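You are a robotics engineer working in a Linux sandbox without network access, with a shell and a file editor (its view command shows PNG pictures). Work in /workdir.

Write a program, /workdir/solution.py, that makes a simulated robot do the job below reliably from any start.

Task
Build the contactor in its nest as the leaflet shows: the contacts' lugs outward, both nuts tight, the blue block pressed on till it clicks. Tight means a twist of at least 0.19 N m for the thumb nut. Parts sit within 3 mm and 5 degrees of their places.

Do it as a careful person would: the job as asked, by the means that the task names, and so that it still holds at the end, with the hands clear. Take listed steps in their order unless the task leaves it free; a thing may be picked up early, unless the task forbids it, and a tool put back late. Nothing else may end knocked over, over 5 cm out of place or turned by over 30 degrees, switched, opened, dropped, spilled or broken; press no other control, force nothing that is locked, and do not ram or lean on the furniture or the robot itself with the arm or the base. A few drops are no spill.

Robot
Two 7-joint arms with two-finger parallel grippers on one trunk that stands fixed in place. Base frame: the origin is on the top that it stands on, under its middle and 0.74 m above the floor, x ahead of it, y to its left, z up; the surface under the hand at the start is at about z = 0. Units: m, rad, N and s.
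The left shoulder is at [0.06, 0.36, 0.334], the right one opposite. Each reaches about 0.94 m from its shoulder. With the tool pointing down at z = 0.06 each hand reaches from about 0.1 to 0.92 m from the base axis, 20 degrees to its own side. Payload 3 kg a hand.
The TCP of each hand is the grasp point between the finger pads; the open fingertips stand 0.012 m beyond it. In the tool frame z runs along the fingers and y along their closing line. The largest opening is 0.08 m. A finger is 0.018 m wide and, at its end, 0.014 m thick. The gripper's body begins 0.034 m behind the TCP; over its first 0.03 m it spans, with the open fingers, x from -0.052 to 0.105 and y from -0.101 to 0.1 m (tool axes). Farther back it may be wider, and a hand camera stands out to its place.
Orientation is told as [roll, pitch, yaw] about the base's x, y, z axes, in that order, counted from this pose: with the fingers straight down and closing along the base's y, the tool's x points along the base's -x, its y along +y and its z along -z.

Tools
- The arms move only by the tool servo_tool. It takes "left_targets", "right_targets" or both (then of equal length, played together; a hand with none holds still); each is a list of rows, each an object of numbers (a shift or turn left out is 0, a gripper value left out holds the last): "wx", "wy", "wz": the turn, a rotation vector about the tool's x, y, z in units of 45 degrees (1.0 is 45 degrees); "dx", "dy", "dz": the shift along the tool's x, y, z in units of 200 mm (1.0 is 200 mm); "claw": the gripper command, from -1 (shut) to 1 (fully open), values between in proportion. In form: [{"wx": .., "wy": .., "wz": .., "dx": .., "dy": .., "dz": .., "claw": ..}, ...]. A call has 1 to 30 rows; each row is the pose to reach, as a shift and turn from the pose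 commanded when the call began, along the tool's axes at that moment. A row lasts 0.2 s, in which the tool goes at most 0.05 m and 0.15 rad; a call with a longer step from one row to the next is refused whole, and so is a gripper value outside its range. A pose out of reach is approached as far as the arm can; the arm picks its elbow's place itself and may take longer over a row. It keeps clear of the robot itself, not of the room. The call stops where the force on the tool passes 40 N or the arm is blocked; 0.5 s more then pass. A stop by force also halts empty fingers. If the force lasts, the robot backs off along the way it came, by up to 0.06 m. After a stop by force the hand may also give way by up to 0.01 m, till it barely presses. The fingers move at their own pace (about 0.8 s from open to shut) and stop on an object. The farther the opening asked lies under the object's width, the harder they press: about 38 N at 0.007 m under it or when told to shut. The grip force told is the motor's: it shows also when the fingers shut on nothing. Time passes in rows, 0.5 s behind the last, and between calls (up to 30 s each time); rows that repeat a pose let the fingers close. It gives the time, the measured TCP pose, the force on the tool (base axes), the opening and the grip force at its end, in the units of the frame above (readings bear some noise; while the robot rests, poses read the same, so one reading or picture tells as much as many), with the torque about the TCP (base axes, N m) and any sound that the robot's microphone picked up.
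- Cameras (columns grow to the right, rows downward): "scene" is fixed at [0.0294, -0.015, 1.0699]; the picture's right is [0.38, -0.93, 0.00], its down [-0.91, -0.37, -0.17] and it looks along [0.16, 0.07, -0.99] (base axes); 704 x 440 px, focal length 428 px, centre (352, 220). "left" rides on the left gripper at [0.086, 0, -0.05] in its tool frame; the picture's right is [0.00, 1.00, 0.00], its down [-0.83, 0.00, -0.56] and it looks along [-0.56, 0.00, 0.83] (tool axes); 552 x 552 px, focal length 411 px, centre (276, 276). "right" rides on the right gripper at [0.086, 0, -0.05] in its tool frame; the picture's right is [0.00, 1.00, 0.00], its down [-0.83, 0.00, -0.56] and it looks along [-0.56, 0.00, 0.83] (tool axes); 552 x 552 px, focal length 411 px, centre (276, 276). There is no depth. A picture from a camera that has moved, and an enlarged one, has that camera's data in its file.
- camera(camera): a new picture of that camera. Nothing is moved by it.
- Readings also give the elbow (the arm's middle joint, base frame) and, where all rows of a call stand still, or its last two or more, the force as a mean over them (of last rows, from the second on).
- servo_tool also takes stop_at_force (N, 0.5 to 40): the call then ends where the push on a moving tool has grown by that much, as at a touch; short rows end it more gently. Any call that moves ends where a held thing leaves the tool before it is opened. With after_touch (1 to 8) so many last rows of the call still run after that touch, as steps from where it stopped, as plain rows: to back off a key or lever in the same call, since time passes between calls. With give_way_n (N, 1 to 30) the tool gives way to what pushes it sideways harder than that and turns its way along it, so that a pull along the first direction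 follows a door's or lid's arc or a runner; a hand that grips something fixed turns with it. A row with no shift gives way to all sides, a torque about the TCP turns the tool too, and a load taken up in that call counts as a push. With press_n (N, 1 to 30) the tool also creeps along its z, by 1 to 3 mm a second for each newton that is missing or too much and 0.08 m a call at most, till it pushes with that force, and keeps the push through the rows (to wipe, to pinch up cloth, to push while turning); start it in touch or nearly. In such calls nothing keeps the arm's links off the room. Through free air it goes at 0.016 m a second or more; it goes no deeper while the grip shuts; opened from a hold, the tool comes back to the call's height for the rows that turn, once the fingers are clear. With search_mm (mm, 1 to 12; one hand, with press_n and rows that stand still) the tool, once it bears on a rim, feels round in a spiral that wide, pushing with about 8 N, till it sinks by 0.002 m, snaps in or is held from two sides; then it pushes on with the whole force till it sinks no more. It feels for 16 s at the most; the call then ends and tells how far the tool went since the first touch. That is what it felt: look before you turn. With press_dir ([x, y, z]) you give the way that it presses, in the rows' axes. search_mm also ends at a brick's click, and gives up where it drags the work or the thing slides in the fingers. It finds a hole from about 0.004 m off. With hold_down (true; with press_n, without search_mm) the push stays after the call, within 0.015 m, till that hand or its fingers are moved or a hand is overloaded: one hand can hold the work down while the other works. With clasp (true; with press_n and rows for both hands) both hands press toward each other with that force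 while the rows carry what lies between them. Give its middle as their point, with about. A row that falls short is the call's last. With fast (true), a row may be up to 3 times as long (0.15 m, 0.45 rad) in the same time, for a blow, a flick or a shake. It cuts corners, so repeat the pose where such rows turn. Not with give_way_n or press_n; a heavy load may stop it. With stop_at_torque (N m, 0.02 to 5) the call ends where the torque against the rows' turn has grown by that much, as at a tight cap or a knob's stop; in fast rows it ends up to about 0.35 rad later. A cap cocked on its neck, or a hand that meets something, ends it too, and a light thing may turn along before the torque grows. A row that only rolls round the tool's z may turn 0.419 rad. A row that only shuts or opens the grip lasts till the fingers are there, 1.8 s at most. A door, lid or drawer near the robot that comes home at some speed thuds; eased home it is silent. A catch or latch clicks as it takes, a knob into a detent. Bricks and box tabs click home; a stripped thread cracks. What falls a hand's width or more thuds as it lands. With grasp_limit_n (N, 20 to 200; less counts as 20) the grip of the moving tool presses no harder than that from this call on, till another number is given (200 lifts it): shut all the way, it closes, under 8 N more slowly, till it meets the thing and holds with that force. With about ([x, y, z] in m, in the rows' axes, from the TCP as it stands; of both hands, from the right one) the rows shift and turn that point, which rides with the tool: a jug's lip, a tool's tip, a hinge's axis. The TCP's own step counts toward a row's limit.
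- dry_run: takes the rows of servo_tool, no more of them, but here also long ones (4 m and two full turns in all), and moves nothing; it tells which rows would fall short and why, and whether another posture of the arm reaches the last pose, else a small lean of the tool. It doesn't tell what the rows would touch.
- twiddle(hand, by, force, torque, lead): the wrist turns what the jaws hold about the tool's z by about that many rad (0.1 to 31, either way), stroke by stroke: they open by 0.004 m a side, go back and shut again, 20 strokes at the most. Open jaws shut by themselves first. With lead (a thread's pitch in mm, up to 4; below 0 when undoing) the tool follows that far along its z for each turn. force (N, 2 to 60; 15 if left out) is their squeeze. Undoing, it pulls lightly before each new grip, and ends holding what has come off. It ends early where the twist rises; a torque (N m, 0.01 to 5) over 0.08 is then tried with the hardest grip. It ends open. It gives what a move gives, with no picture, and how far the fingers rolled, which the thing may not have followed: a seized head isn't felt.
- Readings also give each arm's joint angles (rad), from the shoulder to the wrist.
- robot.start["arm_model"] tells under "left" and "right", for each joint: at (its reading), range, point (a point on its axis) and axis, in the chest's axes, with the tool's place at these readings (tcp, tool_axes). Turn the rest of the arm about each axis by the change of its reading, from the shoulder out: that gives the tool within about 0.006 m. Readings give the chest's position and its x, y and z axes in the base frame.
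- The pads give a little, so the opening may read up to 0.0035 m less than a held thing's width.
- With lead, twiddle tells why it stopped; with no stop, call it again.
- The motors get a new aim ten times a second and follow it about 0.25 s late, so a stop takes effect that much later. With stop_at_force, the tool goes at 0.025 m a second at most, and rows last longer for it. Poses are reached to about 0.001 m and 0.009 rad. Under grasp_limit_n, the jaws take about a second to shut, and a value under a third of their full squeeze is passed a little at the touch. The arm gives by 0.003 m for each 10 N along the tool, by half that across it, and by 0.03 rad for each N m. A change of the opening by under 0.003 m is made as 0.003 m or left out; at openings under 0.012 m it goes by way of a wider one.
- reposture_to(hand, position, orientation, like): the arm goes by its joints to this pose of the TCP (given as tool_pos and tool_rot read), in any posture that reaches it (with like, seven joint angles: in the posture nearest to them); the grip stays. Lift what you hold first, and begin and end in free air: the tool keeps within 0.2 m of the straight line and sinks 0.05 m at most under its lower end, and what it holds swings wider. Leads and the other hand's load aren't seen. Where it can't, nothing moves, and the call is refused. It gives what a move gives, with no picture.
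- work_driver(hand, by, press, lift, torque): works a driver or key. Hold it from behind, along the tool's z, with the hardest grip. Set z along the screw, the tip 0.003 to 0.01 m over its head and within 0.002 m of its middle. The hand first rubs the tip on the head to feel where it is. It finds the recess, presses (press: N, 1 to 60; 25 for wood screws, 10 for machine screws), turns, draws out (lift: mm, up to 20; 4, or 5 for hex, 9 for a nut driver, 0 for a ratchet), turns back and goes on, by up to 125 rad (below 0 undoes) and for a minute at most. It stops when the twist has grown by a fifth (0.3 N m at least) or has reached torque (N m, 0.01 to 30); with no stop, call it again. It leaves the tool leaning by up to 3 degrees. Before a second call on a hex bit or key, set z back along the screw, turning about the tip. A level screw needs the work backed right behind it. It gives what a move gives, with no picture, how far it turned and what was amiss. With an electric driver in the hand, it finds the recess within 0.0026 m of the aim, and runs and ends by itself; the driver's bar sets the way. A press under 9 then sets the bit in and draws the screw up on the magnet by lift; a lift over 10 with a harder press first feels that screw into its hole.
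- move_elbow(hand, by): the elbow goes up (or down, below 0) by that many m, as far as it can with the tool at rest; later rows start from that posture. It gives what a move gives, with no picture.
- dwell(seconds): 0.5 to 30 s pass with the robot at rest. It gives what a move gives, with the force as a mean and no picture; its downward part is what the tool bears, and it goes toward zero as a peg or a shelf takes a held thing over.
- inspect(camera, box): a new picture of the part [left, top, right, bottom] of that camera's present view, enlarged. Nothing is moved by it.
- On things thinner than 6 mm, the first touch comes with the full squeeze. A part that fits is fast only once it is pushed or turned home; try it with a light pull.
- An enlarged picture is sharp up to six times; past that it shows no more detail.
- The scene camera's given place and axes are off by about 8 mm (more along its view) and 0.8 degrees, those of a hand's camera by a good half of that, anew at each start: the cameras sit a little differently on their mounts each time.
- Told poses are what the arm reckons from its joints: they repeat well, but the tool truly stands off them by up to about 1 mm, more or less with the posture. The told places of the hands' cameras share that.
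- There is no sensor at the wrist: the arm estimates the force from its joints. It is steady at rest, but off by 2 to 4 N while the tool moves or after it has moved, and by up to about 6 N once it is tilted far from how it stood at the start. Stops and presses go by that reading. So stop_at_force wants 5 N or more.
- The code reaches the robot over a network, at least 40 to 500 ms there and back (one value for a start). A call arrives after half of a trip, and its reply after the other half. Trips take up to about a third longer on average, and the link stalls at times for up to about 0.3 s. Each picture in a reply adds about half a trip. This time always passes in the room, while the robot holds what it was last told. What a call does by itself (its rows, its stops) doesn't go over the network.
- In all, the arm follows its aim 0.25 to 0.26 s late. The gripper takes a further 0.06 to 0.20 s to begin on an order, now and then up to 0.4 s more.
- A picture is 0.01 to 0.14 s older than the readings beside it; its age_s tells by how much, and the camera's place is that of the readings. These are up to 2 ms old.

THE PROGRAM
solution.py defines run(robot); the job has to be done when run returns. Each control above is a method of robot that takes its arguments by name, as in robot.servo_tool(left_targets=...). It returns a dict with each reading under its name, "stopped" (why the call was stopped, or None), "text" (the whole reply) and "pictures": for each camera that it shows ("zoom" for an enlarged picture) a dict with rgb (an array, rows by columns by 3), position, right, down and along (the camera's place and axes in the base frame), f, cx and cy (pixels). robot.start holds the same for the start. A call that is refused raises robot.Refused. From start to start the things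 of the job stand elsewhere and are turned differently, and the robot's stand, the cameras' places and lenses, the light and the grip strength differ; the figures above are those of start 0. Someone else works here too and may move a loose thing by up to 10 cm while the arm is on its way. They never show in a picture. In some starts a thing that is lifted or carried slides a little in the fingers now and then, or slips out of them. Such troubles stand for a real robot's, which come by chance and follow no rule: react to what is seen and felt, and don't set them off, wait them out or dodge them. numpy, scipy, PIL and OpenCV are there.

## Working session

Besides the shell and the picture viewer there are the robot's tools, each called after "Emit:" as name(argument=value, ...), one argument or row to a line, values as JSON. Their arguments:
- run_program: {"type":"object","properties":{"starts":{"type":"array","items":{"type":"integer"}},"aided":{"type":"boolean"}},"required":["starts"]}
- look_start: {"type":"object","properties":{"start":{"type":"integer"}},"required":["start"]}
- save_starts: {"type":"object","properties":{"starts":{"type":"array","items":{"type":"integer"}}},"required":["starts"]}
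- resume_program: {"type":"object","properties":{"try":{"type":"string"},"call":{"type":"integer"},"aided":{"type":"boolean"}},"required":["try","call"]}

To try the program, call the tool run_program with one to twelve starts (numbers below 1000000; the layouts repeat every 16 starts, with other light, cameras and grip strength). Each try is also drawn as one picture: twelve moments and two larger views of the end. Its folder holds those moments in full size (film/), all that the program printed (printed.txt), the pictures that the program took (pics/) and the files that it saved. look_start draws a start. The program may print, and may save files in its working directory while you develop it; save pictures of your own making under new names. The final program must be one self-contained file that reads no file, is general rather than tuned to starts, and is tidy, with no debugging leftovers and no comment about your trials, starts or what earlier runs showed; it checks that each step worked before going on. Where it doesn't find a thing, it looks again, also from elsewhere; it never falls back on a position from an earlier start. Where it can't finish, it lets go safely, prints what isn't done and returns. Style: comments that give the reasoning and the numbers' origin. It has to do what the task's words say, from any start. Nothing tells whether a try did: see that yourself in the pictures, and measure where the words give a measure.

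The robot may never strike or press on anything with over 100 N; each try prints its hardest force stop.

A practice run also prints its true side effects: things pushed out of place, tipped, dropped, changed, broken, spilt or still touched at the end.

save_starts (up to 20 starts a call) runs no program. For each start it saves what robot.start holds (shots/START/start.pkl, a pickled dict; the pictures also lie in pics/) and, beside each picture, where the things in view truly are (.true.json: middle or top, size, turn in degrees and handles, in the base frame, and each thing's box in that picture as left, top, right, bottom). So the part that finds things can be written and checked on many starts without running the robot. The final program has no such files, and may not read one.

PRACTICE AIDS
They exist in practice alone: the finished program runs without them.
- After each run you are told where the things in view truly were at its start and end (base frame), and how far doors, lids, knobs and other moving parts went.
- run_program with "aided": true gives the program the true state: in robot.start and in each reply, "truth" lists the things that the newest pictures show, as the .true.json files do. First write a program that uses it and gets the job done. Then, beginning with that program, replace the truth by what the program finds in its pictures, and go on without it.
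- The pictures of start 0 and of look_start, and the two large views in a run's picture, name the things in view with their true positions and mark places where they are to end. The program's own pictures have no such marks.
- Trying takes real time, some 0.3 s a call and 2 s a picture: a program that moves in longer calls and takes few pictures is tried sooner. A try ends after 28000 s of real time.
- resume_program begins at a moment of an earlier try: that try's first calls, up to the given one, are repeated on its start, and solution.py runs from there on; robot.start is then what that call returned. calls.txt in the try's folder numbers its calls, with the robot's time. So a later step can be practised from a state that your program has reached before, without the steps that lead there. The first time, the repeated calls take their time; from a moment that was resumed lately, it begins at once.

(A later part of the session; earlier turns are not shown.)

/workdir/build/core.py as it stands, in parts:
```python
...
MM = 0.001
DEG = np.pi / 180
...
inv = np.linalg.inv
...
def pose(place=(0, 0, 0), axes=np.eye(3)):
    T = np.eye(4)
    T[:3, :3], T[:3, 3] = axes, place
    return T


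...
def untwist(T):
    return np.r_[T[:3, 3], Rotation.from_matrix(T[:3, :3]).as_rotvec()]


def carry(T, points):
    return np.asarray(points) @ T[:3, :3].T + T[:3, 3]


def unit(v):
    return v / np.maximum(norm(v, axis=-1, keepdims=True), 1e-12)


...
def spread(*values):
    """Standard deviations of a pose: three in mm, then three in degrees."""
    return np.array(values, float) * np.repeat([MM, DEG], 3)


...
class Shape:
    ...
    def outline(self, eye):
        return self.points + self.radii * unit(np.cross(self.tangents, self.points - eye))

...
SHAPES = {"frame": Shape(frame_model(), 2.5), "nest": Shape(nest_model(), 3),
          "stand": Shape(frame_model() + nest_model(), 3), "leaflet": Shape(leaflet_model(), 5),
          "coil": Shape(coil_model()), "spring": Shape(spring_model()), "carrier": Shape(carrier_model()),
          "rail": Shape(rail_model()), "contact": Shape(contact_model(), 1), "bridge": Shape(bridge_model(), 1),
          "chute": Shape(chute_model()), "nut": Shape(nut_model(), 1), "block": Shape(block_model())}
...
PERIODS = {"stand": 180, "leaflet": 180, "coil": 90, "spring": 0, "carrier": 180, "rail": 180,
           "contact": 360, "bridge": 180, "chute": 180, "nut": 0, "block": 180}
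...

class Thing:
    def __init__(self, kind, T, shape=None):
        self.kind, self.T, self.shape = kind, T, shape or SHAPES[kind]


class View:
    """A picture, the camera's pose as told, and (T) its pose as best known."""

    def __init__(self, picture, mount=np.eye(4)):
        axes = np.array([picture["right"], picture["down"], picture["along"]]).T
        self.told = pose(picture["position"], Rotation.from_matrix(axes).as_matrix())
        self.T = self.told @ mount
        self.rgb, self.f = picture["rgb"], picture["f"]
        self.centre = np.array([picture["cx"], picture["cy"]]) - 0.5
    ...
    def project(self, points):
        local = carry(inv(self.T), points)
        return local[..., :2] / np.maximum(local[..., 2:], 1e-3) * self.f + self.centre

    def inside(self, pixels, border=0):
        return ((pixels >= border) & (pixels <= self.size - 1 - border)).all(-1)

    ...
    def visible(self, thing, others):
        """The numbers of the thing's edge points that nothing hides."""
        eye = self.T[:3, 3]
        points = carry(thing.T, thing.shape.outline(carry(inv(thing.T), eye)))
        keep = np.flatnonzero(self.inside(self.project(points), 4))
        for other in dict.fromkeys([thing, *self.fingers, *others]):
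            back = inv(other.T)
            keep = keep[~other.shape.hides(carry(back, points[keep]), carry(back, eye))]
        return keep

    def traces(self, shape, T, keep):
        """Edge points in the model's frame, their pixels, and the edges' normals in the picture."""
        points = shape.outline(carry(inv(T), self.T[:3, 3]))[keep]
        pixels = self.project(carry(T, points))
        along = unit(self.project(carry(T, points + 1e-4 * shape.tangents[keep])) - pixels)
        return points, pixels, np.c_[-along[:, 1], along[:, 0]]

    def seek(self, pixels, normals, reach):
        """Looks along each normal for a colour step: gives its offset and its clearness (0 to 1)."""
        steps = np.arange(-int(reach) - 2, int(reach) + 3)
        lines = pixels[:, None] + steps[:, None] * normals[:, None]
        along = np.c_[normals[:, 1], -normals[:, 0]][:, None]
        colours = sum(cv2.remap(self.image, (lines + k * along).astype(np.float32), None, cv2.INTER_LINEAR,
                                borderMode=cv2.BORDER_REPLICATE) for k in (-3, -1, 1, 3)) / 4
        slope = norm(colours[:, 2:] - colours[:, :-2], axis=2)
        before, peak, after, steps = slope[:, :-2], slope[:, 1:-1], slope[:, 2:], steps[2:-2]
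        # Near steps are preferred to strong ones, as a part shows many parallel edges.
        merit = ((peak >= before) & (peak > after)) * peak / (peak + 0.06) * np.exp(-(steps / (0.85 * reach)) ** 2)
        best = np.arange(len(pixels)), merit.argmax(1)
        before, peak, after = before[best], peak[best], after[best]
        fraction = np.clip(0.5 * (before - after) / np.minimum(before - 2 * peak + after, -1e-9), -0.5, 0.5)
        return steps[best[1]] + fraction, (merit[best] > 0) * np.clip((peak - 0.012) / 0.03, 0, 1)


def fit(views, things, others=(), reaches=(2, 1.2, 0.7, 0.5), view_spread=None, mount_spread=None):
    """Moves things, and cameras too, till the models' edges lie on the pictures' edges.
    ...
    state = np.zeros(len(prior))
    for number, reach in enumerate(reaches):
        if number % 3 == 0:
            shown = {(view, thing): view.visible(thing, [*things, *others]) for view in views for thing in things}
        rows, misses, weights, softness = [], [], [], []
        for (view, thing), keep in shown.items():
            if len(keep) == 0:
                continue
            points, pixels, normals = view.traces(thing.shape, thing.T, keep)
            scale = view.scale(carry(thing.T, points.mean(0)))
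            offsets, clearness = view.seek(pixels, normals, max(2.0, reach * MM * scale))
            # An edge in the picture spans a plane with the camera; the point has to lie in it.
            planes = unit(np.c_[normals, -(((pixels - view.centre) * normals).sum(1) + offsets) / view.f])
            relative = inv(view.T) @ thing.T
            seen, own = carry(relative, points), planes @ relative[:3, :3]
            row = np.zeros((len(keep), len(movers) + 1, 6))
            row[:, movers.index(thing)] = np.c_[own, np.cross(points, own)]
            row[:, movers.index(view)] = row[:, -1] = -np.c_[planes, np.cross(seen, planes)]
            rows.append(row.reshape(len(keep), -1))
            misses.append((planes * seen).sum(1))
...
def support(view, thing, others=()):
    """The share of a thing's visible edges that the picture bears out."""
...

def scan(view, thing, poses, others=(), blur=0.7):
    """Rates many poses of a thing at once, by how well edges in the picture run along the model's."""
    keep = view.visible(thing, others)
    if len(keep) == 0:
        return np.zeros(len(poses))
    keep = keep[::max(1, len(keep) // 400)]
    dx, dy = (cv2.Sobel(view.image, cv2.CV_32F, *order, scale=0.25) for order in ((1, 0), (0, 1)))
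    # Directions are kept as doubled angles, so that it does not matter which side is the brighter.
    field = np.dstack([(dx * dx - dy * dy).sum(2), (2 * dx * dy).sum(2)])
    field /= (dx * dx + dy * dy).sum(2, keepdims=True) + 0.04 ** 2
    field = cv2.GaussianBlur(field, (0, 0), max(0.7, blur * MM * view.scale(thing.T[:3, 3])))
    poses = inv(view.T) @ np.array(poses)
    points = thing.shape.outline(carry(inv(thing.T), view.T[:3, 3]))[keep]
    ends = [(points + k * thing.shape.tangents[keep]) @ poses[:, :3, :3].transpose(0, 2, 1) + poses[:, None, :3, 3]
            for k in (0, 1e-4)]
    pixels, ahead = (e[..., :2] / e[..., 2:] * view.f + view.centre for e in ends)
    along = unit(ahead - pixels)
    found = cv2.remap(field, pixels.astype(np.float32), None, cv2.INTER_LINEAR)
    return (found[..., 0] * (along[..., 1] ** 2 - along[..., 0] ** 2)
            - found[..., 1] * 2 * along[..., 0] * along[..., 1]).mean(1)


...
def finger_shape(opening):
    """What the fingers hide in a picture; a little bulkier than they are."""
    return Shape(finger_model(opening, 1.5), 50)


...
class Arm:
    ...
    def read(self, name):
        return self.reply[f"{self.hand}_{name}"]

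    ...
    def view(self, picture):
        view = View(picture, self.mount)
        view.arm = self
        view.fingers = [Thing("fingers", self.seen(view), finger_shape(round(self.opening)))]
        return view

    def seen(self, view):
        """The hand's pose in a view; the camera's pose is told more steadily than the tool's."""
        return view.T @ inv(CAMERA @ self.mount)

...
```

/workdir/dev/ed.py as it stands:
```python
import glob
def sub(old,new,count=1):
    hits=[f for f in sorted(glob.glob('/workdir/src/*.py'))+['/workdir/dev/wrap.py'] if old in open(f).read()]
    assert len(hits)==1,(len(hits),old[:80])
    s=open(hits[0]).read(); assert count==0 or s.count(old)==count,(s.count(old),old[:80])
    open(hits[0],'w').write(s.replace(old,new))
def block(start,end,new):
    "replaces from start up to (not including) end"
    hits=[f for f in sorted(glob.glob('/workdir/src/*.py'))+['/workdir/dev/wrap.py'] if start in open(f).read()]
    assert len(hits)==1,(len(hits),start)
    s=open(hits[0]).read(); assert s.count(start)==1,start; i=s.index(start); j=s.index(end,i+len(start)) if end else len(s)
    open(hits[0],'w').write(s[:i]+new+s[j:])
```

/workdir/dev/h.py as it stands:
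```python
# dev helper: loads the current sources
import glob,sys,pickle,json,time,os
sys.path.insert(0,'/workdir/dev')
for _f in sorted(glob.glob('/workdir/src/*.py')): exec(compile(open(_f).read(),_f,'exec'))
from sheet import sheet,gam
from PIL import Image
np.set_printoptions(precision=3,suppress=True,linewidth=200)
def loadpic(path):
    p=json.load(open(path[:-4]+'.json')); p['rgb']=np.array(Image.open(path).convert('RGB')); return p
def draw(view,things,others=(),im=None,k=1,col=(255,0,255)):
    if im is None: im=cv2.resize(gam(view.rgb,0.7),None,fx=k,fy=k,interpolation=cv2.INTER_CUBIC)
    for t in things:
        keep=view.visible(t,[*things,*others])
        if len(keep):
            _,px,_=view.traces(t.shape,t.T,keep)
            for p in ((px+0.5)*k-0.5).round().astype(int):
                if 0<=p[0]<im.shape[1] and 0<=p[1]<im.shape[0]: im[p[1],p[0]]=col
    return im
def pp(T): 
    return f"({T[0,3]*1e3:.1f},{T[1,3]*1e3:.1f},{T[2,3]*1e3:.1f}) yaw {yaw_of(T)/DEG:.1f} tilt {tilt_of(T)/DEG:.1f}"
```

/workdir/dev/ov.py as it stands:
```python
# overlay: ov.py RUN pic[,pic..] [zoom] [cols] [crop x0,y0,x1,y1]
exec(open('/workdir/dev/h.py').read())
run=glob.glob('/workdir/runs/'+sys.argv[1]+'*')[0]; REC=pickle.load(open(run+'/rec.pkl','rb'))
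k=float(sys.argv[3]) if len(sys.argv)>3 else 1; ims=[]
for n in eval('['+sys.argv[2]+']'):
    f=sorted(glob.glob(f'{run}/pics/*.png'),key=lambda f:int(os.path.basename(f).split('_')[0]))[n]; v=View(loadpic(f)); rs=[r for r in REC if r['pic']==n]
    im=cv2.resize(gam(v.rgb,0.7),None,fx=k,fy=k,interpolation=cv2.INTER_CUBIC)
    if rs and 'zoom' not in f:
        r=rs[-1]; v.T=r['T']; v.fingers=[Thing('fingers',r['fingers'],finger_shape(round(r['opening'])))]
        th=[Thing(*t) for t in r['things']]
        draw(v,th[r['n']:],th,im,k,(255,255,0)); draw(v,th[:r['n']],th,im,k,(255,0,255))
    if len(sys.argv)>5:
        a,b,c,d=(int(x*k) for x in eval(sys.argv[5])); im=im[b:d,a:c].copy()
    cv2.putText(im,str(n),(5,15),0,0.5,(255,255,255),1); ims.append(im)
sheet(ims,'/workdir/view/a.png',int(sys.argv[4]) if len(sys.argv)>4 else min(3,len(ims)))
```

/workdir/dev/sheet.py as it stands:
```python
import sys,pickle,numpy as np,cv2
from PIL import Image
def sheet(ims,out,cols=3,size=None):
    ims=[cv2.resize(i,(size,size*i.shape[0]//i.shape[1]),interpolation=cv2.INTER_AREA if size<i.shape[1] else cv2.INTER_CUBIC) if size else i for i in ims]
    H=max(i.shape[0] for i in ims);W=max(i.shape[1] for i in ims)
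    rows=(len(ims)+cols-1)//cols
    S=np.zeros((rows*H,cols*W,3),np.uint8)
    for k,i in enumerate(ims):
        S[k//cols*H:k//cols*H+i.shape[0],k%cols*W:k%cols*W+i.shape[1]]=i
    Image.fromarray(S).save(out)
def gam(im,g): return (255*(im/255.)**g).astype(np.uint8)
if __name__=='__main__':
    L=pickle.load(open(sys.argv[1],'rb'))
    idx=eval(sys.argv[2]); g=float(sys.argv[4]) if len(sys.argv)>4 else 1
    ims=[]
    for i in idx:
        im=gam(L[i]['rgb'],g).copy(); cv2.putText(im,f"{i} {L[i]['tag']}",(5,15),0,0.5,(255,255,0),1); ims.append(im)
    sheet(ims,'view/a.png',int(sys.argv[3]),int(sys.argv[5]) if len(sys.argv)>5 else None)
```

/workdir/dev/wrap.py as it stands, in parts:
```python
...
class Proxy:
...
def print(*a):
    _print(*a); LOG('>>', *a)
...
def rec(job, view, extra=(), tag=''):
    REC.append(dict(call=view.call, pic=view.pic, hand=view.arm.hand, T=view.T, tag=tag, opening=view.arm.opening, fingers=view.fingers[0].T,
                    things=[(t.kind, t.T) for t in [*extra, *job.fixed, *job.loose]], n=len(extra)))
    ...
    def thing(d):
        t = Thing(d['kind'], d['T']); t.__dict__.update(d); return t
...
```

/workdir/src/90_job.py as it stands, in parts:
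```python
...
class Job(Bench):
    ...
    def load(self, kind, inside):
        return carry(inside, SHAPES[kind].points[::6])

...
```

```bash
cd /workdir && cut -c1-150 runs/014_start7/dev.log | grep -v "      off\|   held" | head -90; echo; cut -c1-150 runs/014_start7/dev.log | tail -75 | head -50
```

```text
   0 checkpoint cpu 0
   1 PICK coil right (291,212,-0) 29d w 42 hand (294,206,34) -61d -> (-0,-0,12) -90d drop 0.0
  23 >> coil sits [ 0.6  0.2  0.7  0.2 -0.   0.2] 0.94
  23 checkpoint cpu 1
  24    [dry] row 7, 8 (row 7: the arm would meet the robot's body; short by 0.027 m and 0.0 rad; no clear po
  25    [dry] row 7, 8 (row 7: the arm would meet the robot's body; short by 0.028 m and 0.0 rad; no clear po
  31 PICK carrier right (139,168,0) 20d w 73.8 hand (139,168,28) -70d -> MAT (360,-280,0) 30d drop 0
  35    gone spring (144,270,-0) -0d pic 11
  35    new spring (143,274,0) -0d pic 11
  45    [servo_tool stopped: stopped in row 5 (right hand): the force on the tool changed by as much as was asked; the ]
  48 checkpoint cpu 3
  50 PICK spring right (143,274,0) -0d w 31.6 hand (148,270,21) 140d tilt 55 -> MAT (260,240,0) 30d drop 0
  63    [servo_tool stopped: stopped in row 5 (right hand): the force on the tool changed by as much as was asked; the ]
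  66 checkpoint cpu 7
  67 PICK spring right (259,241,0) 30d w 31.6 hand (259,241,16) -50d -> (0,0,40) -60d drop 0.0
  87    [servo_tool stopped: stopped in row 7 (right hand): the force on the tool changed by as much as was asked; the ]
  91 >> spring sits [ 0.3 -0.7  0.8  1.1 -0.7 -0. ] 0.64
  91 checkpoint cpu 8
  92 PICK carrier right (360,-279,0) 30d w 17.8 hand (360,-279,28) -150d -> (0,0,54) 0d drop 0.0
 112 >> carrier sits [-0.2 -0.1  0.8 -0.   0.3  0. ] 0.83
 112 checkpoint cpu 9
 113 PICK rail right (263,371,0) 90d w 65 hand (263,371,27) 0d -> (0,30,66) 0d drop 0.0
 129    [servo_tool stopped: stopped in row 8 (right hand): the force on the tool changed by as much as was asked; the ]
 133 >> rail sits [-0.2 -0.1 -0.1 -0.2  0.1 -0.1] 0.85
 133 checkpoint cpu 10
 137 PICK rail left (417,392,-0) 20d w 65 hand (417,392,27) 110d -> (0,-30,66) 0d drop 0.0
 157 >> rail sits [-0.3  0.3  0.2  0.3 -0.  -0.1] 0.81
 157 checkpoint cpu 11
 158 PICK contact left (280,-159,-0) 29d w 2.9 hand (288,-173,24) 29d -> (-30,-30,76) 0d drop 0.001
 178 >> contact sits [-0.4 -0.8 -0.1  0.3 -0.3  0.8] 0.87
 178 checkpoint cpu 12
 179 PICK contact left (388,-165,-0) 0d w 2.9 hand (388,-182,24) 0d -> (0,-30,76) 0d drop 0.001
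 199 >> contact sits [-0.3 -0.1  0.4  0.5 -1.1  0.3] 0.79
 199 checkpoint cpu 13
 203 PICK contact right (508,-354,0) -88d w 2.9 hand (491,-355,24) -88d -> (30,30,76) 180d drop 0.001
 226 >> contact sits [ 0.7  0.6  0.4 -0.4  1.1  0.2] 0.85
 226 checkpoint cpu 14
 227 PICK contact right (149,95,0) 130d w 2.9 hand (162,105,24) -50d -> (30,-30,76) 0d drop 0.001
 249 >> contact sits [-1.   0.1  0.8 -0.2  1.5 -0.2] 0.88
 249 checkpoint cpu 15
 250 PICK contact right (441,-20,0) -149d w 2.9 hand (432,-6,24) -149d -> (0,30,76) 180d drop 0.001
 270 >> contact sits [-0.3  0.6  0.1  0.5  0.3 -0.2] 0.79
 270 checkpoint cpu 16
 275 PICK contact left (130,38,-0) -156d w 2.9 hand (124,53,24) 24d -> (-30,30,76) 180d drop 0.001
 297 >> contact sits [-0.3 -0.2  0.1 -0.1 -1.  -0.1] 0.91
 297 checkpoint cpu 18
 298 PICK bridge left (192,-175,-0) 18d w 45.8 hand (192,-175,17) 18d -> (-30,-0,82) 0d drop 0.001
 320 >> bridge sits [-0.2 -0.3  0.4  0.  -0.1 -1. ] 0.92
 320 checkpoint cpu 19
 322 PICK bridge left (445,89,0) 93d w 15.8 hand (430,89,19) 3d tilt 15 -> MAT (320,-140,0) 90d drop 0
 335    [servo_tool stopped: stopped in row 5 (left hand): the force on the tool changed by as much as was asked; the c]
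 338 checkpoint cpu 21
 339 PICK bridge left (320,-141,0) 90d w 45.8 hand (320,-141,17) 90d -> (-0,0,82) 0d drop 0.001
 364 >> bridge sits [ 1.3  0.9 -0.   0.  -2.3  2.2] 0.41
 364 checkpoint cpu 23
 366 PICK bridge left (458,-133,0) 129d w 15.8 hand (447,-143,19) 39d tilt 15 -> MAT (400,-140,0) 120d drop 0
 379    [servo_tool stopped: stopped in row 5 (left hand): the force on the tool changed by as much as was asked; the c]
 382 checkpoint cpu 25
 383 PICK bridge left (400,-140,0) 120d w 45.8 hand (400,-140,17) 120d -> (30,0,82) 0d drop 0.001
 399    [servo_tool stopped: stopped in row 6 (left hand): the force on the tool changed by as much as was asked; the c]
 400 >> the bridge stopped 6.7 mm over its seat; lining it up again
 403    [servo_tool stopped: stopped in row 6 (left hand): the force on the tool changed by as much as was asked; the c]
 404 >> the bridge stopped 6.6 mm over its seat; lining it up again
 407    [servo_tool stopped: stopped in row 7 (left hand): the force on the tool changed by as much as was asked; the c]
 408 >> the bridge stopped 6.7 mm over its seat; lining it up again
 411    [servo_tool stopped: stopped in row 6 (left hand): the force on the tool changed by as much as was asked; the c]
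 412 >> the bridge stopped 6.5 mm over its seat; lining it up again
 413 >>   File "solution.py", line 1483, in work
    self.advance(step)
  File "solution.py", line 1444, in advance
    self.build_in(plan)
  File "solution.py", line 1423, in build_in
    self.insert(plan)
  File "solution.py", line 1395, in insert
    raise Trouble(f"the {step.kind} does not go down onto its seat")
<run_path>.Trouble: the bridge does not go down onto its seat

 413 END real 402 cpu 27

 313    held -0.5 0.1 -0.1 -0.0 -1.4 0.3 sup 0.94 open 45.2 pic 98
 313       off -0.2 0.1 18.3 -0.1 0.0 -0.1 frame sup 0.70 F [3.2, 1.5, 0.3]
 315    held -0.5 0.1 -0.1 0.0 -1.5 0.3 sup 0.93 open 45.2 pic 99
 315       off -0.2 -0.0 14.4 -0.1 -0.0 -0.1 frame sup 0.70 F [2.0, 0.7, 1.4]
 317    held -0.2 0.1 0.0 0.1 -0.9 0.4 sup 0.96 open 45.2 pic 100
 317       off -0.3 -0.2 1.1 -0.0 0.5 -0.0 frame sup 0.63 F [2.2, 1.0, 1.3]
 320 >> bridge sits [-0.2 -0.3  0.4  0.  -0.1 -1. ] 0.92
 320 checkpoint cpu 19
 322 PICK bridge left (445,89,0) 93d w 15.8 hand (430,89,19) 3d tilt 15 -> MAT (320,-140,0) 90d drop 0
 330    held -0.4 -0.0 -0.1 0.8 0.4 0.0 sup 0.88 open 14.6 pic 103
 333    held -0.4 -0.0 -0.1 0.7 0.4 0.1 sup 0.93 open 14.6 pic 104
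 335    [servo_tool stopped: stopped in row 5 (left hand): the force on the tool changed by as much as was asked; the c]
 338 checkpoint cpu 21
 339 PICK bridge left (320,-141,0) 90d w 45.8 hand (320,-141,17) 90d -> (-0,0,82) 0d drop 0.001
 347    held -0.6 0.2 -0.1 -0.2 0.0 -0.6 sup 0.91 open 45.2 pic 107
 350    held 1.2 0.1 1.9 -0.2 -5.2 -0.5 sup 0.90 open 45.1 pic 108
 350       off 1.2 -0.4 26.2 -0.2 -5.4 -0.4 frame sup 0.83 F [1.7, 1.2, 1.4]
 352    held 1.1 0.1 1.9 -0.2 -5.3 -0.5 sup 0.87 open 45.1 pic 109
 352       off -0.2 -0.6 18.6 -0.4 0.0 -0.0 frame sup 0.89 F [2.2, -1.0, 0.5]
 354    held -14.5 0.2 -13.6 -0.1 -39.6 -0.4 sup 0.90 open 45.1 pic 110
 354       off -7.4 0.7 3.0 0.2 -34.4 -0.1 frame sup 0.89 F [1.6, -1.0, -0.4]
 356    held -16.5 0.2 -15.2 -0.2 -40.2 -0.4 sup 0.86 open 45.2 pic 111
 356       off -2.2 -1.0 13.9 0.0 -0.4 -0.3 frame sup 0.83 F [1.5, 0.1, 0.4]
 358    held -16.7 0.2 -15.3 -0.2 -40.2 -0.3 sup 0.86 open 45.2 pic 112
 358       off -1.5 0.5 14.0 0.2 0.2 0.0 frame sup 0.86 F [1.6, -1.3, -0.3]
 361    held -16.7 0.2 -15.3 -0.2 -40.1 -0.3 sup 0.84 open 45.2 pic 113
 361       off -0.5 0.5 1.9 0.3 0.3 0.2 frame sup 0.92 F [2.1, -2.5, -1.0]
 364 >> bridge sits [ 1.3  0.9 -0.   0.  -2.3  2.2] 0.41
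 364 checkpoint cpu 23
 366 PICK bridge left (458,-133,0) 129d w 15.8 hand (447,-143,19) 39d tilt 15 -> MAT (400,-140,0) 120d drop 0
 374    held -0.2 0.1 -0.2 0.2 0.1 0.5 sup 0.89 open 14.6 pic 116
 377    held -0.2 0.0 -0.4 0.4 0.6 0.4 sup 0.93 open 14.6 pic 117
 379    [servo_tool stopped: stopped in row 5 (left hand): the force on the tool changed by as much as was asked; the c]
 382 checkpoint cpu 25
 383 PICK bridge left (400,-140,0) 120d w 45.8 hand (400,-140,17) 120d -> (30,0,82) 0d drop 0.001
 391    held -1.7 0.0 -0.5 0.6 -1.8 -0.1 sup 0.94 open 45.0 pic 120
 394    held -0.7 0.2 0.2 0.6 -1.2 -0.3 sup 0.96 open 45.0 pic 121
 394       off -1.9 -0.1 25.4 0.7 -1.5 -0.4 frame sup 0.75 F [0.5, 0.5, 0.9]
 396    held -0.6 0.3 0.2 0.6 -1.0 -0.2 sup 0.94 open 45.0 pic 122
 396       off -0.2 -0.7 19.9 -0.0 -0.1 0.4 frame sup 0.79 F [1.9, 0.3, 3.0]
 398    held -0.1 0.4 0.5 0.6 -1.2 -0.3 sup 0.96 open 45.0 pic 123
 398       off 0.5 0.5 13.9 0.1 0.2 -0.2 frame sup 0.76 F [1.7, 0.9, 1.1]
 399    [servo_tool stopped: stopped in row 6 (left hand): the force on the tool changed by as much as was asked; the c]
 400    held -0.1 0.5 0.6 0.6 -1.2 -0.3 sup 0.94 open 45.0 pic 124
 400       off -0.0 0.8 7.7 0.1 0.2 -0.3 frame sup 0.88 F [2.3, 2.8, 1.7]
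 400 >> the bridge stopped 6.7 mm over its seat; lining it up again
 402    held -0.1 0.5 0.5 0.5 -1.3 -0.4 sup 0.92 open 45.0 pic 125
 402       off 0.2 0.7 13.5 0.0 0.1 -0.2 frame sup 0.85 F [1.1, 1.2, -1.0]
 403    [servo_tool stopped: stopped in row 6 (left hand): the force on the tool changed by as much as was asked; the c]
 404    held -0.1 0.5 0.5 0.5 -1.1 -0.3 sup 0.94 open 45.0 pic 126
```

View /workdir/runs/014_start7/film.png

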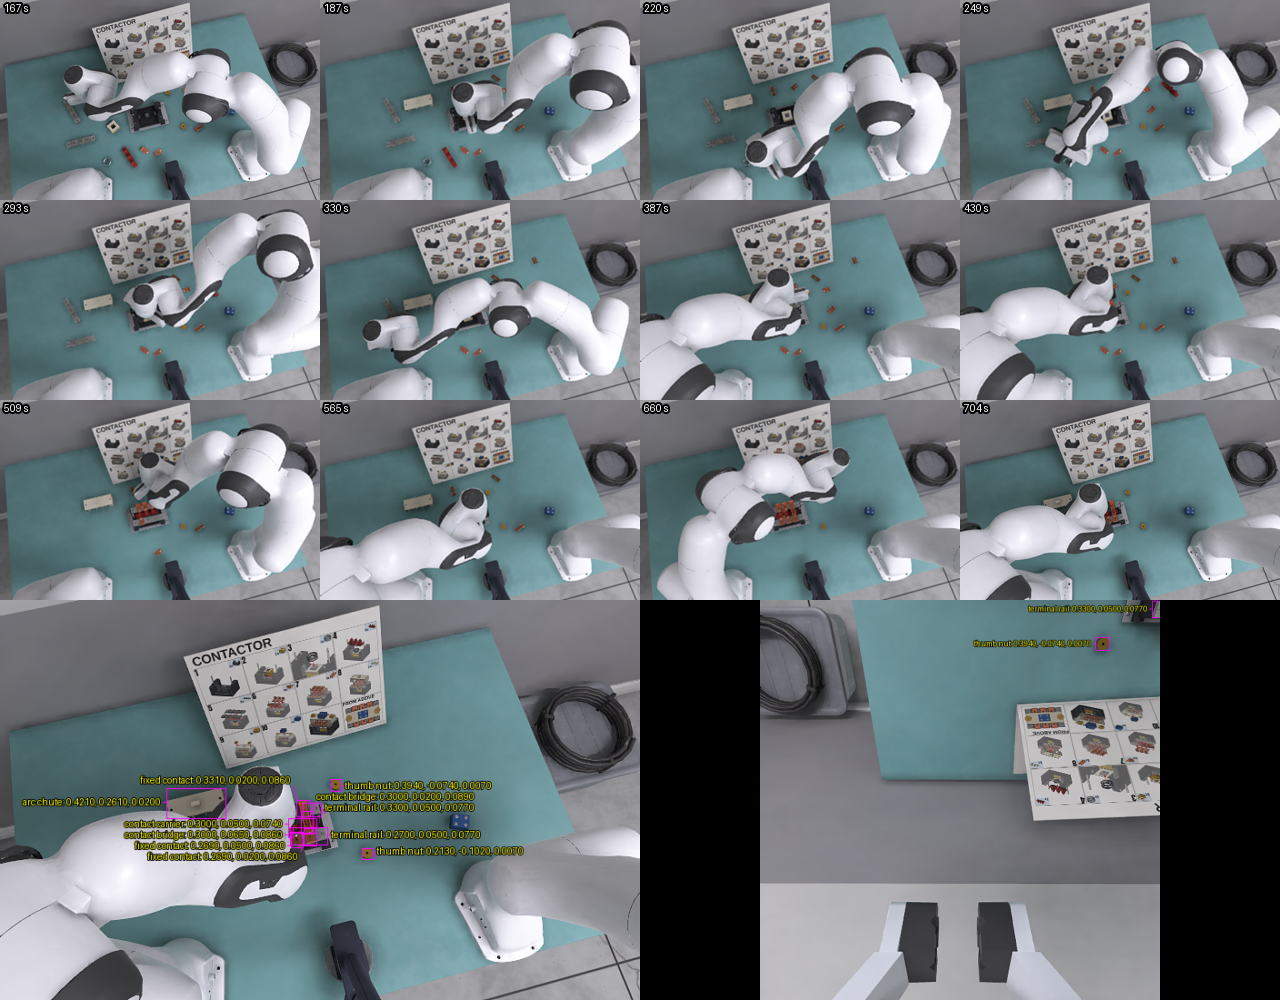

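```bash
cd /workdir && python3 dev/ov.py 014 108,109,110,111,113,114 1.3 3 "(120,170,440,500)"
```

```text
(no output)
```

View /workdir/view/a.png

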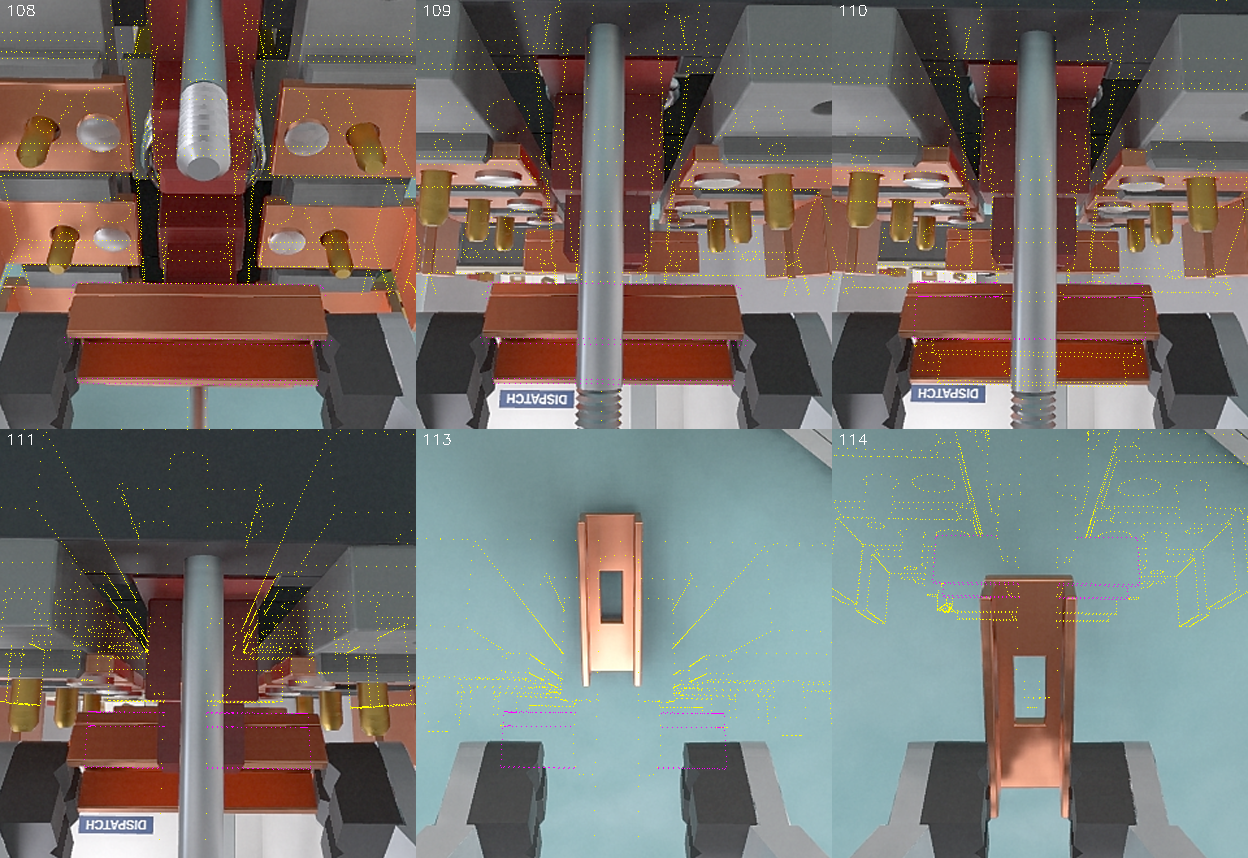

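```bash
cd /workdir && ls runs/014_start7/pics | head -4; ls runs/011_start7/pics | head -8; python3 - <<'EOF'
s=open('/workdir/dev/ov.py').read()
s=s.replace("[n]; v=View","[n-(0 if glob.glob(f'{run}/pics/000_scene.png') else 2)]; v=View")
s=s.replace("draw(v,th[r['n']:],th,im,k,(255,255,0)); draw(v,th[:r['n']],th,im,k,(255,0,255))","(os.environ.get('ONLY') or draw(v,th[r['n']:],th,im,k,(255,255,0))); draw(v,th[:r['n']],th,im,k,(0,255,255))")
open('/workdir/dev/ov.py','w').write(s)
EOF
ONLY=1 python3 dev/ov.py 014 107,108,109,110,97,98 2 3 "(165,360,395,490)"
```

```text
154_right.json
154_right.png
158_right.json
158_right.png
000_left.json
000_left.png
000_right.json
000_right.png
000_scene.json
000_scene.png
008_zoom.json
008_zoom.png
```

View /workdir/view/a.png

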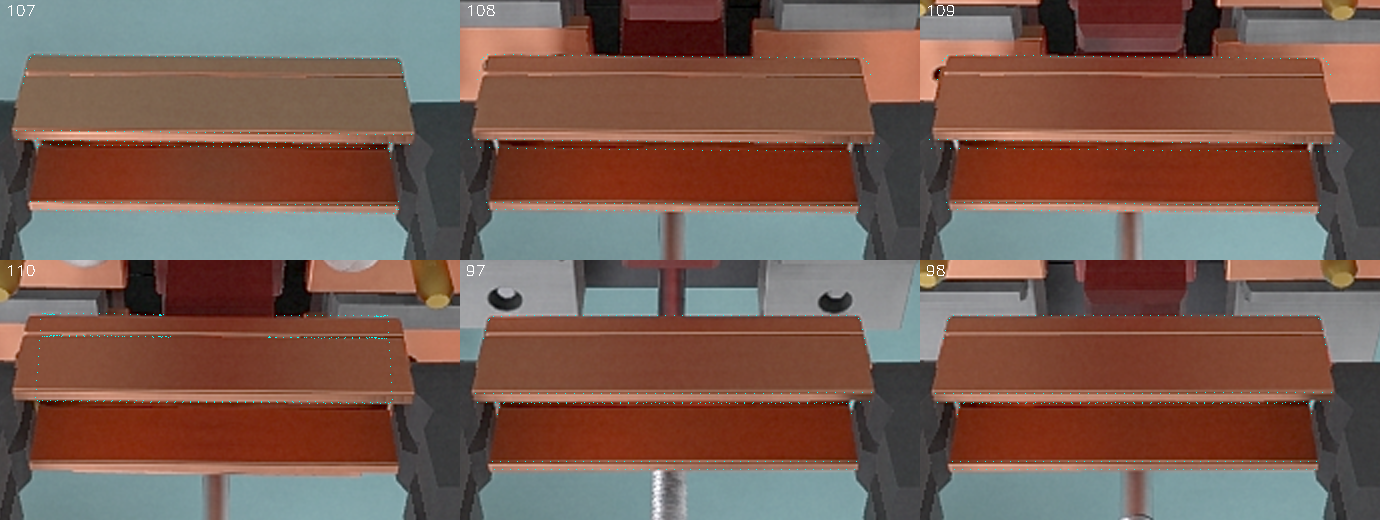

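```bash
cd /workdir && grep "PICK\|   held" runs/014_start7/dev.log | head -100 | awk '{ if ($2=="PICK") printf "\n%s %s: ", $3, $4; else printf "[%s %s %s|%s %s %s|%s p%s] ", $3,$4,$5,$6,$7,$8,$10,$14 }' | cut -c1-330
```

```text
coil right: [-0.2 -0.6 -0.2|0.2 0.2 -0.3|0.97 p5] [0.2 -0.6 0.1|0.1 0.3 -0.5|0.92 p6] [0.2 -0.6 0.1|0.1 0.4 -0.5|0.88 p7] [0.2 -0.6 0.1|0.0 0.4 -0.5|0.90 p8] [0.2 -0.6 0.1|0.0 0.4 -0.5|0.88 p9] 
carrier right: [0.0 -0.5 0.5|0.3 0.2 -0.1|0.86 p12] [0.1 -0.5 0.5|0.3 0.2 -0.1|0.88 p13] 
spring right: [-4.9 0.6 -2.9|-0.8 -4.9 1.0|0.67 p16] [-4.3 1.3 -2.9|-2.2 -4.9 2.9|0.65 p17] 
spring right: [-1.6 -0.2 -1.2|-0.3 1.0 -0.0|0.62 p20] [-1.1 -0.2 -0.6|-0.5 1.1 0.0|0.65 p21] [-1.4 -0.0 -0.8|-0.8 0.9 0.0|0.65 p22] [-0.6 0.1 -0.3|-1.2 0.5 0.0|0.63 p23] [-0.4 0.1 -0.2|-1.4 0.8 0.0|0.65 p24] [0.2 0.1 0.1|-1.5 0.7 0.0|0.67 p25] [-0.4 -0.0 -0.2|-1.4 0.5 0.0|0.68 p26] 
carrier right: [-0.8 -0.5 0.7|0.3 -1.4 -0.1|0.81 p29] [-0.6 -0.5 -2.4|0.2 -0.9 -0.2|0.82 p30] [-0.7 -0.5 -2.6|0.2 -0.3 -0.2|0.86 p31] [-0.7 -0.5 -2.6|0.2 -0.3 -0.2|0.85 p32] [-0.6 -0.5 -2.3|0.1 -0.1 -0.1|0.78 p33] 
rail right: [-0.2 -0.6 -0.4|-0.0 -0.8 -0.1|0.79 p36] [-0.2 -0.6 -1.6|0.2 -0.5 2.8|0.80 p37] [-0.1 -0.5 -1.6|0.1 -0.4 3.0|0.81 p38] [-0.1 -0.5 -1.6|0.1 -0.4 3.0|0.83 p39] [-0.1 -0.5 -1.5|0.1 -0.6 3.0|0.83 p40] 
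rail left: [0.1 0.1 0.3|0.2 -0.4 0.2|0.79 p43] [0.5 0.2 0.3|0.1 1.2 0.3|0.79 p44] [0.5 0.2 0.4|0.1 1.1 0.3|0.80 p45] [0.5 0.2 0.3|0.1 0.8 0.3|0.84 p46] [0.4 0.2 0.3|0.1 0.4 0.3|0.83 p47] 
contact left: [0.1 0.2 0.3|-0.2 -0.0 0.1|0.96 p50] [0.7 0.1 0.5|-0.1 0.4 0.3|0.91 p51] [0.4 0.2 0.4|-0.1 0.2 0.2|0.93 p52] [0.4 0.2 0.4|-0.1 0.2 0.1|0.92 p53] [0.5 0.1 0.4|-0.0 0.4 0.1|0.92 p54] 
contact left: [-0.9 0.2 0.7|-0.4 0.0 0.1|0.91 p57] [-0.6 0.4 0.9|-0.4 0.2 0.2|0.86 p58] [-0.5 0.5 0.9|-0.6 0.4 0.1|0.89 p59] [-0.7 0.5 0.7|-0.6 0.6 0.0|0.90 p60] [-0.6 0.5 0.7|-0.6 1.2 -0.1|0.89 p61] 
contact right: [0.3 -0.8 0.2|0.4 -0.8 -0.1|0.85 p65] [0.3 -0.8 0.2|0.4 -1.0 -0.3|0.83 p66] [0.3 -0.9 0.3|0.5 -1.4 -0.2|0.82 p67] [0.3 -0.9 0.3|0.5 -1.3 -0.2|0.82 p68] [0.1 -0.9 0.1|0.6 -1.2 -0.1|0.86 p69] 
contact right: [0.2 -0.7 0.3|0.3 0.4 -0.0|0.88 p73] [0.1 -0.7 0.3|0.4 0.3 0.2|0.89 p74] [-0.0 -0.8 0.3|0.5 0.2 0.2|0.93 p75] [0.0 -0.8 0.4|0.6 0.2 0.2|0.93 p76] [0.3 -0.9 0.5|0.7 0.8 0.4|0.89 p77] 
contact right: [0.2 -0.9 1.0|0.5 0.4 0.1|0.86 p80] [0.6 -0.9 0.9|0.6 1.6 0.2|0.86 p81] [0.3 -0.9 0.9|0.6 0.8 0.1|0.87 p82] [0.2 -0.9 0.9|0.6 0.6 -0.0|0.88 p83] [0.5 -0.9 0.8|0.6 1.0 -0.0|0.82 p84] 
contact left: [0.2 0.2 -0.3|-0.0 -0.5 -0.0|0.94 p88] [0.6 0.0 -0.1|0.1 -0.5 0.2|0.88 p89] [0.6 0.0 -0.0|0.1 -0.5 0.3|0.82 p90] [0.6 0.0 -0.0|0.1 -0.5 0.3|0.90 p91] [1.3 0.1 -0.1|0.0 0.8 0.1|0.90 p92] 
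bridge left: [-0.2 0.1 0.1|-0.0 -0.6 0.6|0.87 p96] [-0.6 0.1 -0.2|-0.0 -1.5 0.4|0.97 p97] [-0.5 0.1 -0.1|-0.0 -1.4 0.3|0.94 p98] [-0.5 0.1 -0.1|0.0 -1.5 0.3|0.93 p99] [-0.2 0.1 0.0|0.1 -0.9 0.4|0.96 p100] 
bridge left: [-0.4 -0.0 -0.1|0.8 0.4 0.0|0.88 p103] [-0.4 -0.0 -0.1|0.7 0.4 0.1|0.93 p104] 
bridge left: [-0.6 0.2 -0.1|-0.2 0.0 -0.6|0.91 p107] [1.2 0.1 1.9|-0.2 -5.2 -0.5|0.90 p108] [1.1 0.1 1.9|-0.2 -5.3 -0.5|0.87 p109] [-14.5 0.2 -13.6|-0.1 -39.6 -0.4|0.90 p110] [-16.5 0.2 -15.2|-0.2 -40.2 -0.4|0.86 p111] [-16.7 0.2 -15.3|-0.2 -40.2 -0.3|0.86 p112] [-16.7 0.2 -15.3|-0.2 -40.1 -0.3|0.84 p113] 
bridge left: [-0.2 0.1 -0.2|0.2 0.1 0.5|0.89 p116] [-0.2 0.0 -0.4|0.4 0.6 0.4|0.93 p117] 
bridge left: [-1.7 0.0 -0.5|0.6 -1.8 -0.1|0.94 p120] [-0.7 0.2 0.2|0.6 -1.2 -0.3|0.96 p121] [-0.6 0.3 0.2|0.6 -1.0 -0.2|0.94 p122] [-0.1 0.4 0.5|0.6 -1.2 -0.3|0.96 p123] [-0.1 0.5 0.6|0.6 -1.2 -0.3|0.94 p124] 
```

```bash
cd /workdir && cat > dev/t.py <<'EOF'
exec(open('/workdir/dev/ed.py').read())
block('class Thing:','class View:','''class Thing:
    """A model at a pose.  An imprint tells for each edge point how far beside it (pixels),
    and how clearly, an earlier picture from the same side showed its edge."""

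    def __init__(self, kind, T, imprint=None, shape=None):
        self.kind, self.T, self.imprint, self.shape = kind, T, imprint, shape or SHAPES[kind]


''')
sub('''Thing("fingers", self.seen(view), finger_shape(round(self.opening)))''','''Thing("fingers", self.seen(view), shape=finger_shape(round(self.opening)))''')
sub('''        keep = np.flatnonzero(self.inside(self.project(points), 4))
''','''        keep = np.flatnonzero(self.inside(self.project(points), 4) & (thing.imprint is None or thing.imprint[:, 1] > 0.7))
''')
block('    def traces(self, shape, T, keep):','    def seek(','''    def measure(self, thing, keep, reach):
        """Edge points in the model's frame, their pixels and normals, and what seek finds within reach (mm)."""
        points = thing.shape.outline(carry(inv(thing.T), self.T[:3, 3]))[keep]
        pixels = self.project(carry(thing.T, points))
        along = unit(self.project(carry(thing.T, points + 1e-4 * thing.shape.tangents[keep])) - pixels)
        normals = np.c_[-along[:, 1], along[:, 0]]
        beside = 0 if thing.imprint is None else thing.imprint[keep, :1]
        reach = max(2.0, reach * MM * self.scale(carry(thing.T, thing.shape.middle)))
        return points, pixels, normals, *self.seek(pixels + beside * normals, normals, reach)

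''')
sub('''            points, pixels, normals = view.traces(thing.shape, thing.T, keep)
            scale = view.scale(carry(thing.T, points.mean(0)))
            offsets, clearness = view.seek(pixels, normals, max(2.0, reach * MM * scale))
''','''            points, pixels, normals, offsets, clearness = view.measure(thing, keep, reach)
            scale = view.scale(carry(thing.T, points.mean(0)))
''')
block('''    points, pixels, normals = view.traces(thing.shape, thing.T, keep)
    near = max''','def scan(','''    *_, offsets, clearness = view.measure(thing, keep, 0.7)
    near = max(1.0, 0.35 * MM * view.scale(carry(thing.T, thing.shape.middle))) if thing.imprint is None else 0.7
    return float(np.mean(clearness * (abs(offsets) < near)))


def imprint_of(view, thing, others):
    keep, imprint = view.visible(thing, others), np.zeros((len(thing.shape.points), 2))
    if len(keep):
        *_, offsets, clearness = view.measure(thing, keep, 0.7)
        imprint[keep] = np.c_[offsets, clearness * (abs(offsets) < 2)]
    return imprint


''')
EOF
python3 dev/t.py
sed -i 's/_,px,_=view.traces(t.shape,t.T,keep)/px=view.measure(t,keep,1)[1]/' dev/h.py
sed -i "s/Thing('fingers',r\['fingers'\],finger_shape/Thing('fingers',r['fingers'],None,finger_shape/" dev/ov.py
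cat >> dev/h.py <<'EOF'
def recview(run,r):
    fs=sorted(glob.glob(f'{run}/pics/*.png'),key=lambda f:int(os.path.basename(f).split('_')[0]))
    v=View(loadpic(fs[r['pic']-(0 if glob.glob(f'{run}/pics/000_scene.png') else 2)])); v.T=r['T']
    v.fingers=[Thing('fingers',r['fingers'],None,finger_shape(round(r['opening'])))]; return v
def f6(T): return ' '.join(f'{v:.1f}' for v in untwist(T) / spread(1, 1, 1, 1, 1, 1))
EOF
cat > dev/t_held.py <<'EOF'
exec(open('/workdir/dev/h.py').read())
run=glob.glob('/workdir/runs/'+sys.argv[1]+'*')[0]; REC=[r for r in pickle.load(open(run+'/rec.pkl','rb')) if r['tag']=='held']
groups=[]
for r in REC:
    if not groups or r['pic']-groups[-1][-1]['pic']>1: groups.append([])
    groups[-1].append(r)
for g in groups:
    r=g[0]; v=recview(run,r); kind,T=r['things'][0]; part=Thing(kind,T); inside0=inv(r['fingers'])@T
    imp=imprint_of(v,part,[]); inside=inside0; out=f'{kind} {int((imp[:,1]>0.7).sum())}: '
    for r in g[1:]:
        v=recview(run,r); others=[Thing(*t) for t in r['things'][1:] if t[0] in('frame','nest') or t[1][2,3]>0.008]
        part=Thing(kind,r['fingers']@inside,imp); s0=support(v,part,others)
        free=np.kron(np.eye(2), abs(inside[:3, :3].T)) @ spread(0.3,0.1,0.3,0.1,0.3,0.2); free[5]*=bool(PERIODS[kind])
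        fit([v],{part:free},others,(0.7,0.5,0.3,0.2)); s1=support(v,part,others)
        d=inv(r['fingers'])@part.T; dd=(d[:3,3]-inside0[:3,3])/MM; rr=untwist(d@inv(inside0))[3:]/DEG
        out+=f'[{s0:.2f} {s1:.2f}|'+' '.join(f'{x:.1f}' for x in dd)+'|'+' '.join(f'{x:.1f}' for x in rr)+'] '
    print(out)
EOF
python3 dev/t_held.py 014 | cut -c1-260
```

```text
coil 302: [0.77 0.82|0.1 0.0 0.2|0.0 0.0 0.0] [0.73 0.76|0.1 0.0 0.2|0.0 0.1 0.0] [0.72 0.76|0.1 0.0 0.2|0.0 0.0 -0.0] [0.39 0.72|0.1 -0.0 0.2|0.0 0.2 0.0] 
carrier 457: [0.92 0.93|0.1 -0.0 0.0|-0.0 -0.0 -0.0] 
spring 203: [0.56 0.69|0.3 -0.1 -0.0|0.0 0.1 -0.0] 
spring 187: [0.60 0.61|-0.0 -0.0 0.0|-0.0 0.0 0.0] [0.58 0.60|-0.0 -0.0 0.0|-0.0 -0.0 0.0] [0.55 0.57|-0.0 -0.0 0.1|-0.0 0.0 0.0] [0.53 0.58|-0.0 -0.0 0.1|-0.0 0.0 0.0] [0.57 0.57|-0.0 -0.0 0.1|-0.0 -0.0 0.0] [0.54 0.51|-0.1 -0.0 0.0|-0.0 -0.0 0.0] 
carrier 193: [0.22 0.20|-0.1 0.0 -0.1|0.0 -0.0 0.0] [0.24 0.24|-0.0 -0.0 -0.3|0.0 0.1 0.0] [0.28 0.30|-0.1 0.0 -0.3|-0.0 0.0 -0.0] [0.21 0.28|0.2 0.0 -0.3|0.0 0.1 -0.0] 
rail 385: [0.18 0.19|-0.1 -0.0 -0.4|0.1 -0.1 0.4] [0.18 0.20|0.1 -0.1 -0.4|0.1 0.1 0.4] [0.19 0.22|-0.0 -0.1 -0.3|0.1 0.1 0.4] [0.22 0.23|-0.2 -0.1 -0.3|0.0 0.0 0.2] 
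rail 390: [0.77 0.80|-0.1 0.0 -0.0|-0.0 0.1 -0.0] [0.78 0.78|-0.1 0.0 -0.0|-0.0 0.1 0.0] [0.80 0.83|-0.1 0.0 -0.0|-0.0 0.2 -0.0] [0.79 0.82|-0.1 0.0 -0.0|-0.0 0.3 -0.0] 
contact 168: [0.71 0.71|0.2 0.0 0.1|0.0 0.2 0.1] [0.78 0.82|0.1 0.1 0.1|0.0 0.1 -0.0] [0.77 0.81|0.1 0.0 0.1|-0.0 0.0 -0.1] [0.76 0.80|0.2 0.0 0.0|0.0 0.1 0.0] 
contact 158: [0.63 0.67|0.1 0.2 0.1|-0.0 -0.0 -0.0] [0.65 0.77|0.2 0.1 0.2|0.0 -0.0 0.0] [0.66 0.80|0.2 0.1 0.1|0.0 0.0 0.0] [0.57 0.64|0.2 0.0 0.2|0.0 0.1 -0.0] 
contact 177: [0.92 0.94|0.0 -0.0 -0.1|-0.0 -0.0 -0.1] [0.92 0.93|0.1 -0.0 0.0|-0.0 -0.1 -0.0] [0.94 0.94|0.1 -0.0 -0.0|-0.0 -0.1 -0.1] [0.95 0.93|-0.0 -0.0 -0.0|-0.0 -0.0 -0.0] 
contact 191: [0.67 0.83|0.1 -0.0 -0.1|0.0 0.1 0.0] [0.70 0.82|0.0 -0.0 -0.1|0.1 0.0 0.0] [0.72 0.81|0.1 -0.0 -0.1|0.1 0.0 0.0] [0.71 0.83|0.1 -0.0 -0.0|0.0 0.2 -0.0] 
contact 181: [0.91 0.93|0.1 0.0 -0.1|0.0 0.0 0.0] [0.89 0.94|0.1 0.0 -0.0|0.0 0.1 0.0] [0.90 0.93|0.1 0.0 -0.0|0.0 0.1 0.0] [0.87 0.85|0.0 -0.0 -0.0|-0.0 0.1 0.0] 
contact 172: [0.53 0.77|0.3 -0.1 0.1|0.0 0.0 0.1] [0.55 0.66|0.3 -0.1 0.0|0.0 0.0 0.1] [0.49 0.73|0.3 -0.1 0.0|0.0 0.0 0.1] [0.51 0.72|0.3 -0.1 0.1|0.0 0.1 0.1] 
bridge 279: [0.83 0.83|-0.1 0.0 -0.1|-0.0 0.0 -0.0] [0.76 0.76|-0.1 -0.0 -0.1|0.0 0.1 -0.0] [0.78 0.78|-0.1 -0.0 -0.1|-0.0 0.0 -0.0] [0.77 0.78|0.0 -0.0 -0.0|0.0 0.0 0.0] 
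bridge 376: [0.81 0.84|-0.0 0.0 0.0|0.0 -0.0 0.1] 
bridge 269: [0.93 0.95|0.1 0.0 0.0|0.0 -0.0 -0.0] [0.87 0.87|0.0 0.0 0.0|0.0 0.1 0.0] [0.77 0.78|0.0 0.0 0.0|0.0 0.2 0.0] [0.74 0.73|-0.0 0.0 -0.0|0.0 0.1 0.0] [0.64 0.62|0.0 0.0 0.0|0.1 0.2 0.1] [0.63 0.63|-0.1 -0.0 -0.1|0.0 0.1 0.0] 
bridge 387: [0.82 0.82|-0.0 -0.0 -0.0|0.0 -0.0 0.0] 
bridge 283: [0.73 0.76|0.2 0.0 0.1|-0.0 0.2 -0.0] [0.74 0.75|0.1 0.0 0.0|0.0 0.2 0.0] [0.73 0.77|0.2 0.0 0.1|0.0 0.2 0.0] [0.70 0.76|0.2 0.0 0.1|0.0 0.2 0.0] [0.73 0.80|0.2 0.0 0.1|0.0 0.2 -0.1] [0.71 0.78|0.2 0.0 0.1|0.0 0.2 0.0] [0.69 0.78|0.2 0.0 0.1|0.0 0.
```

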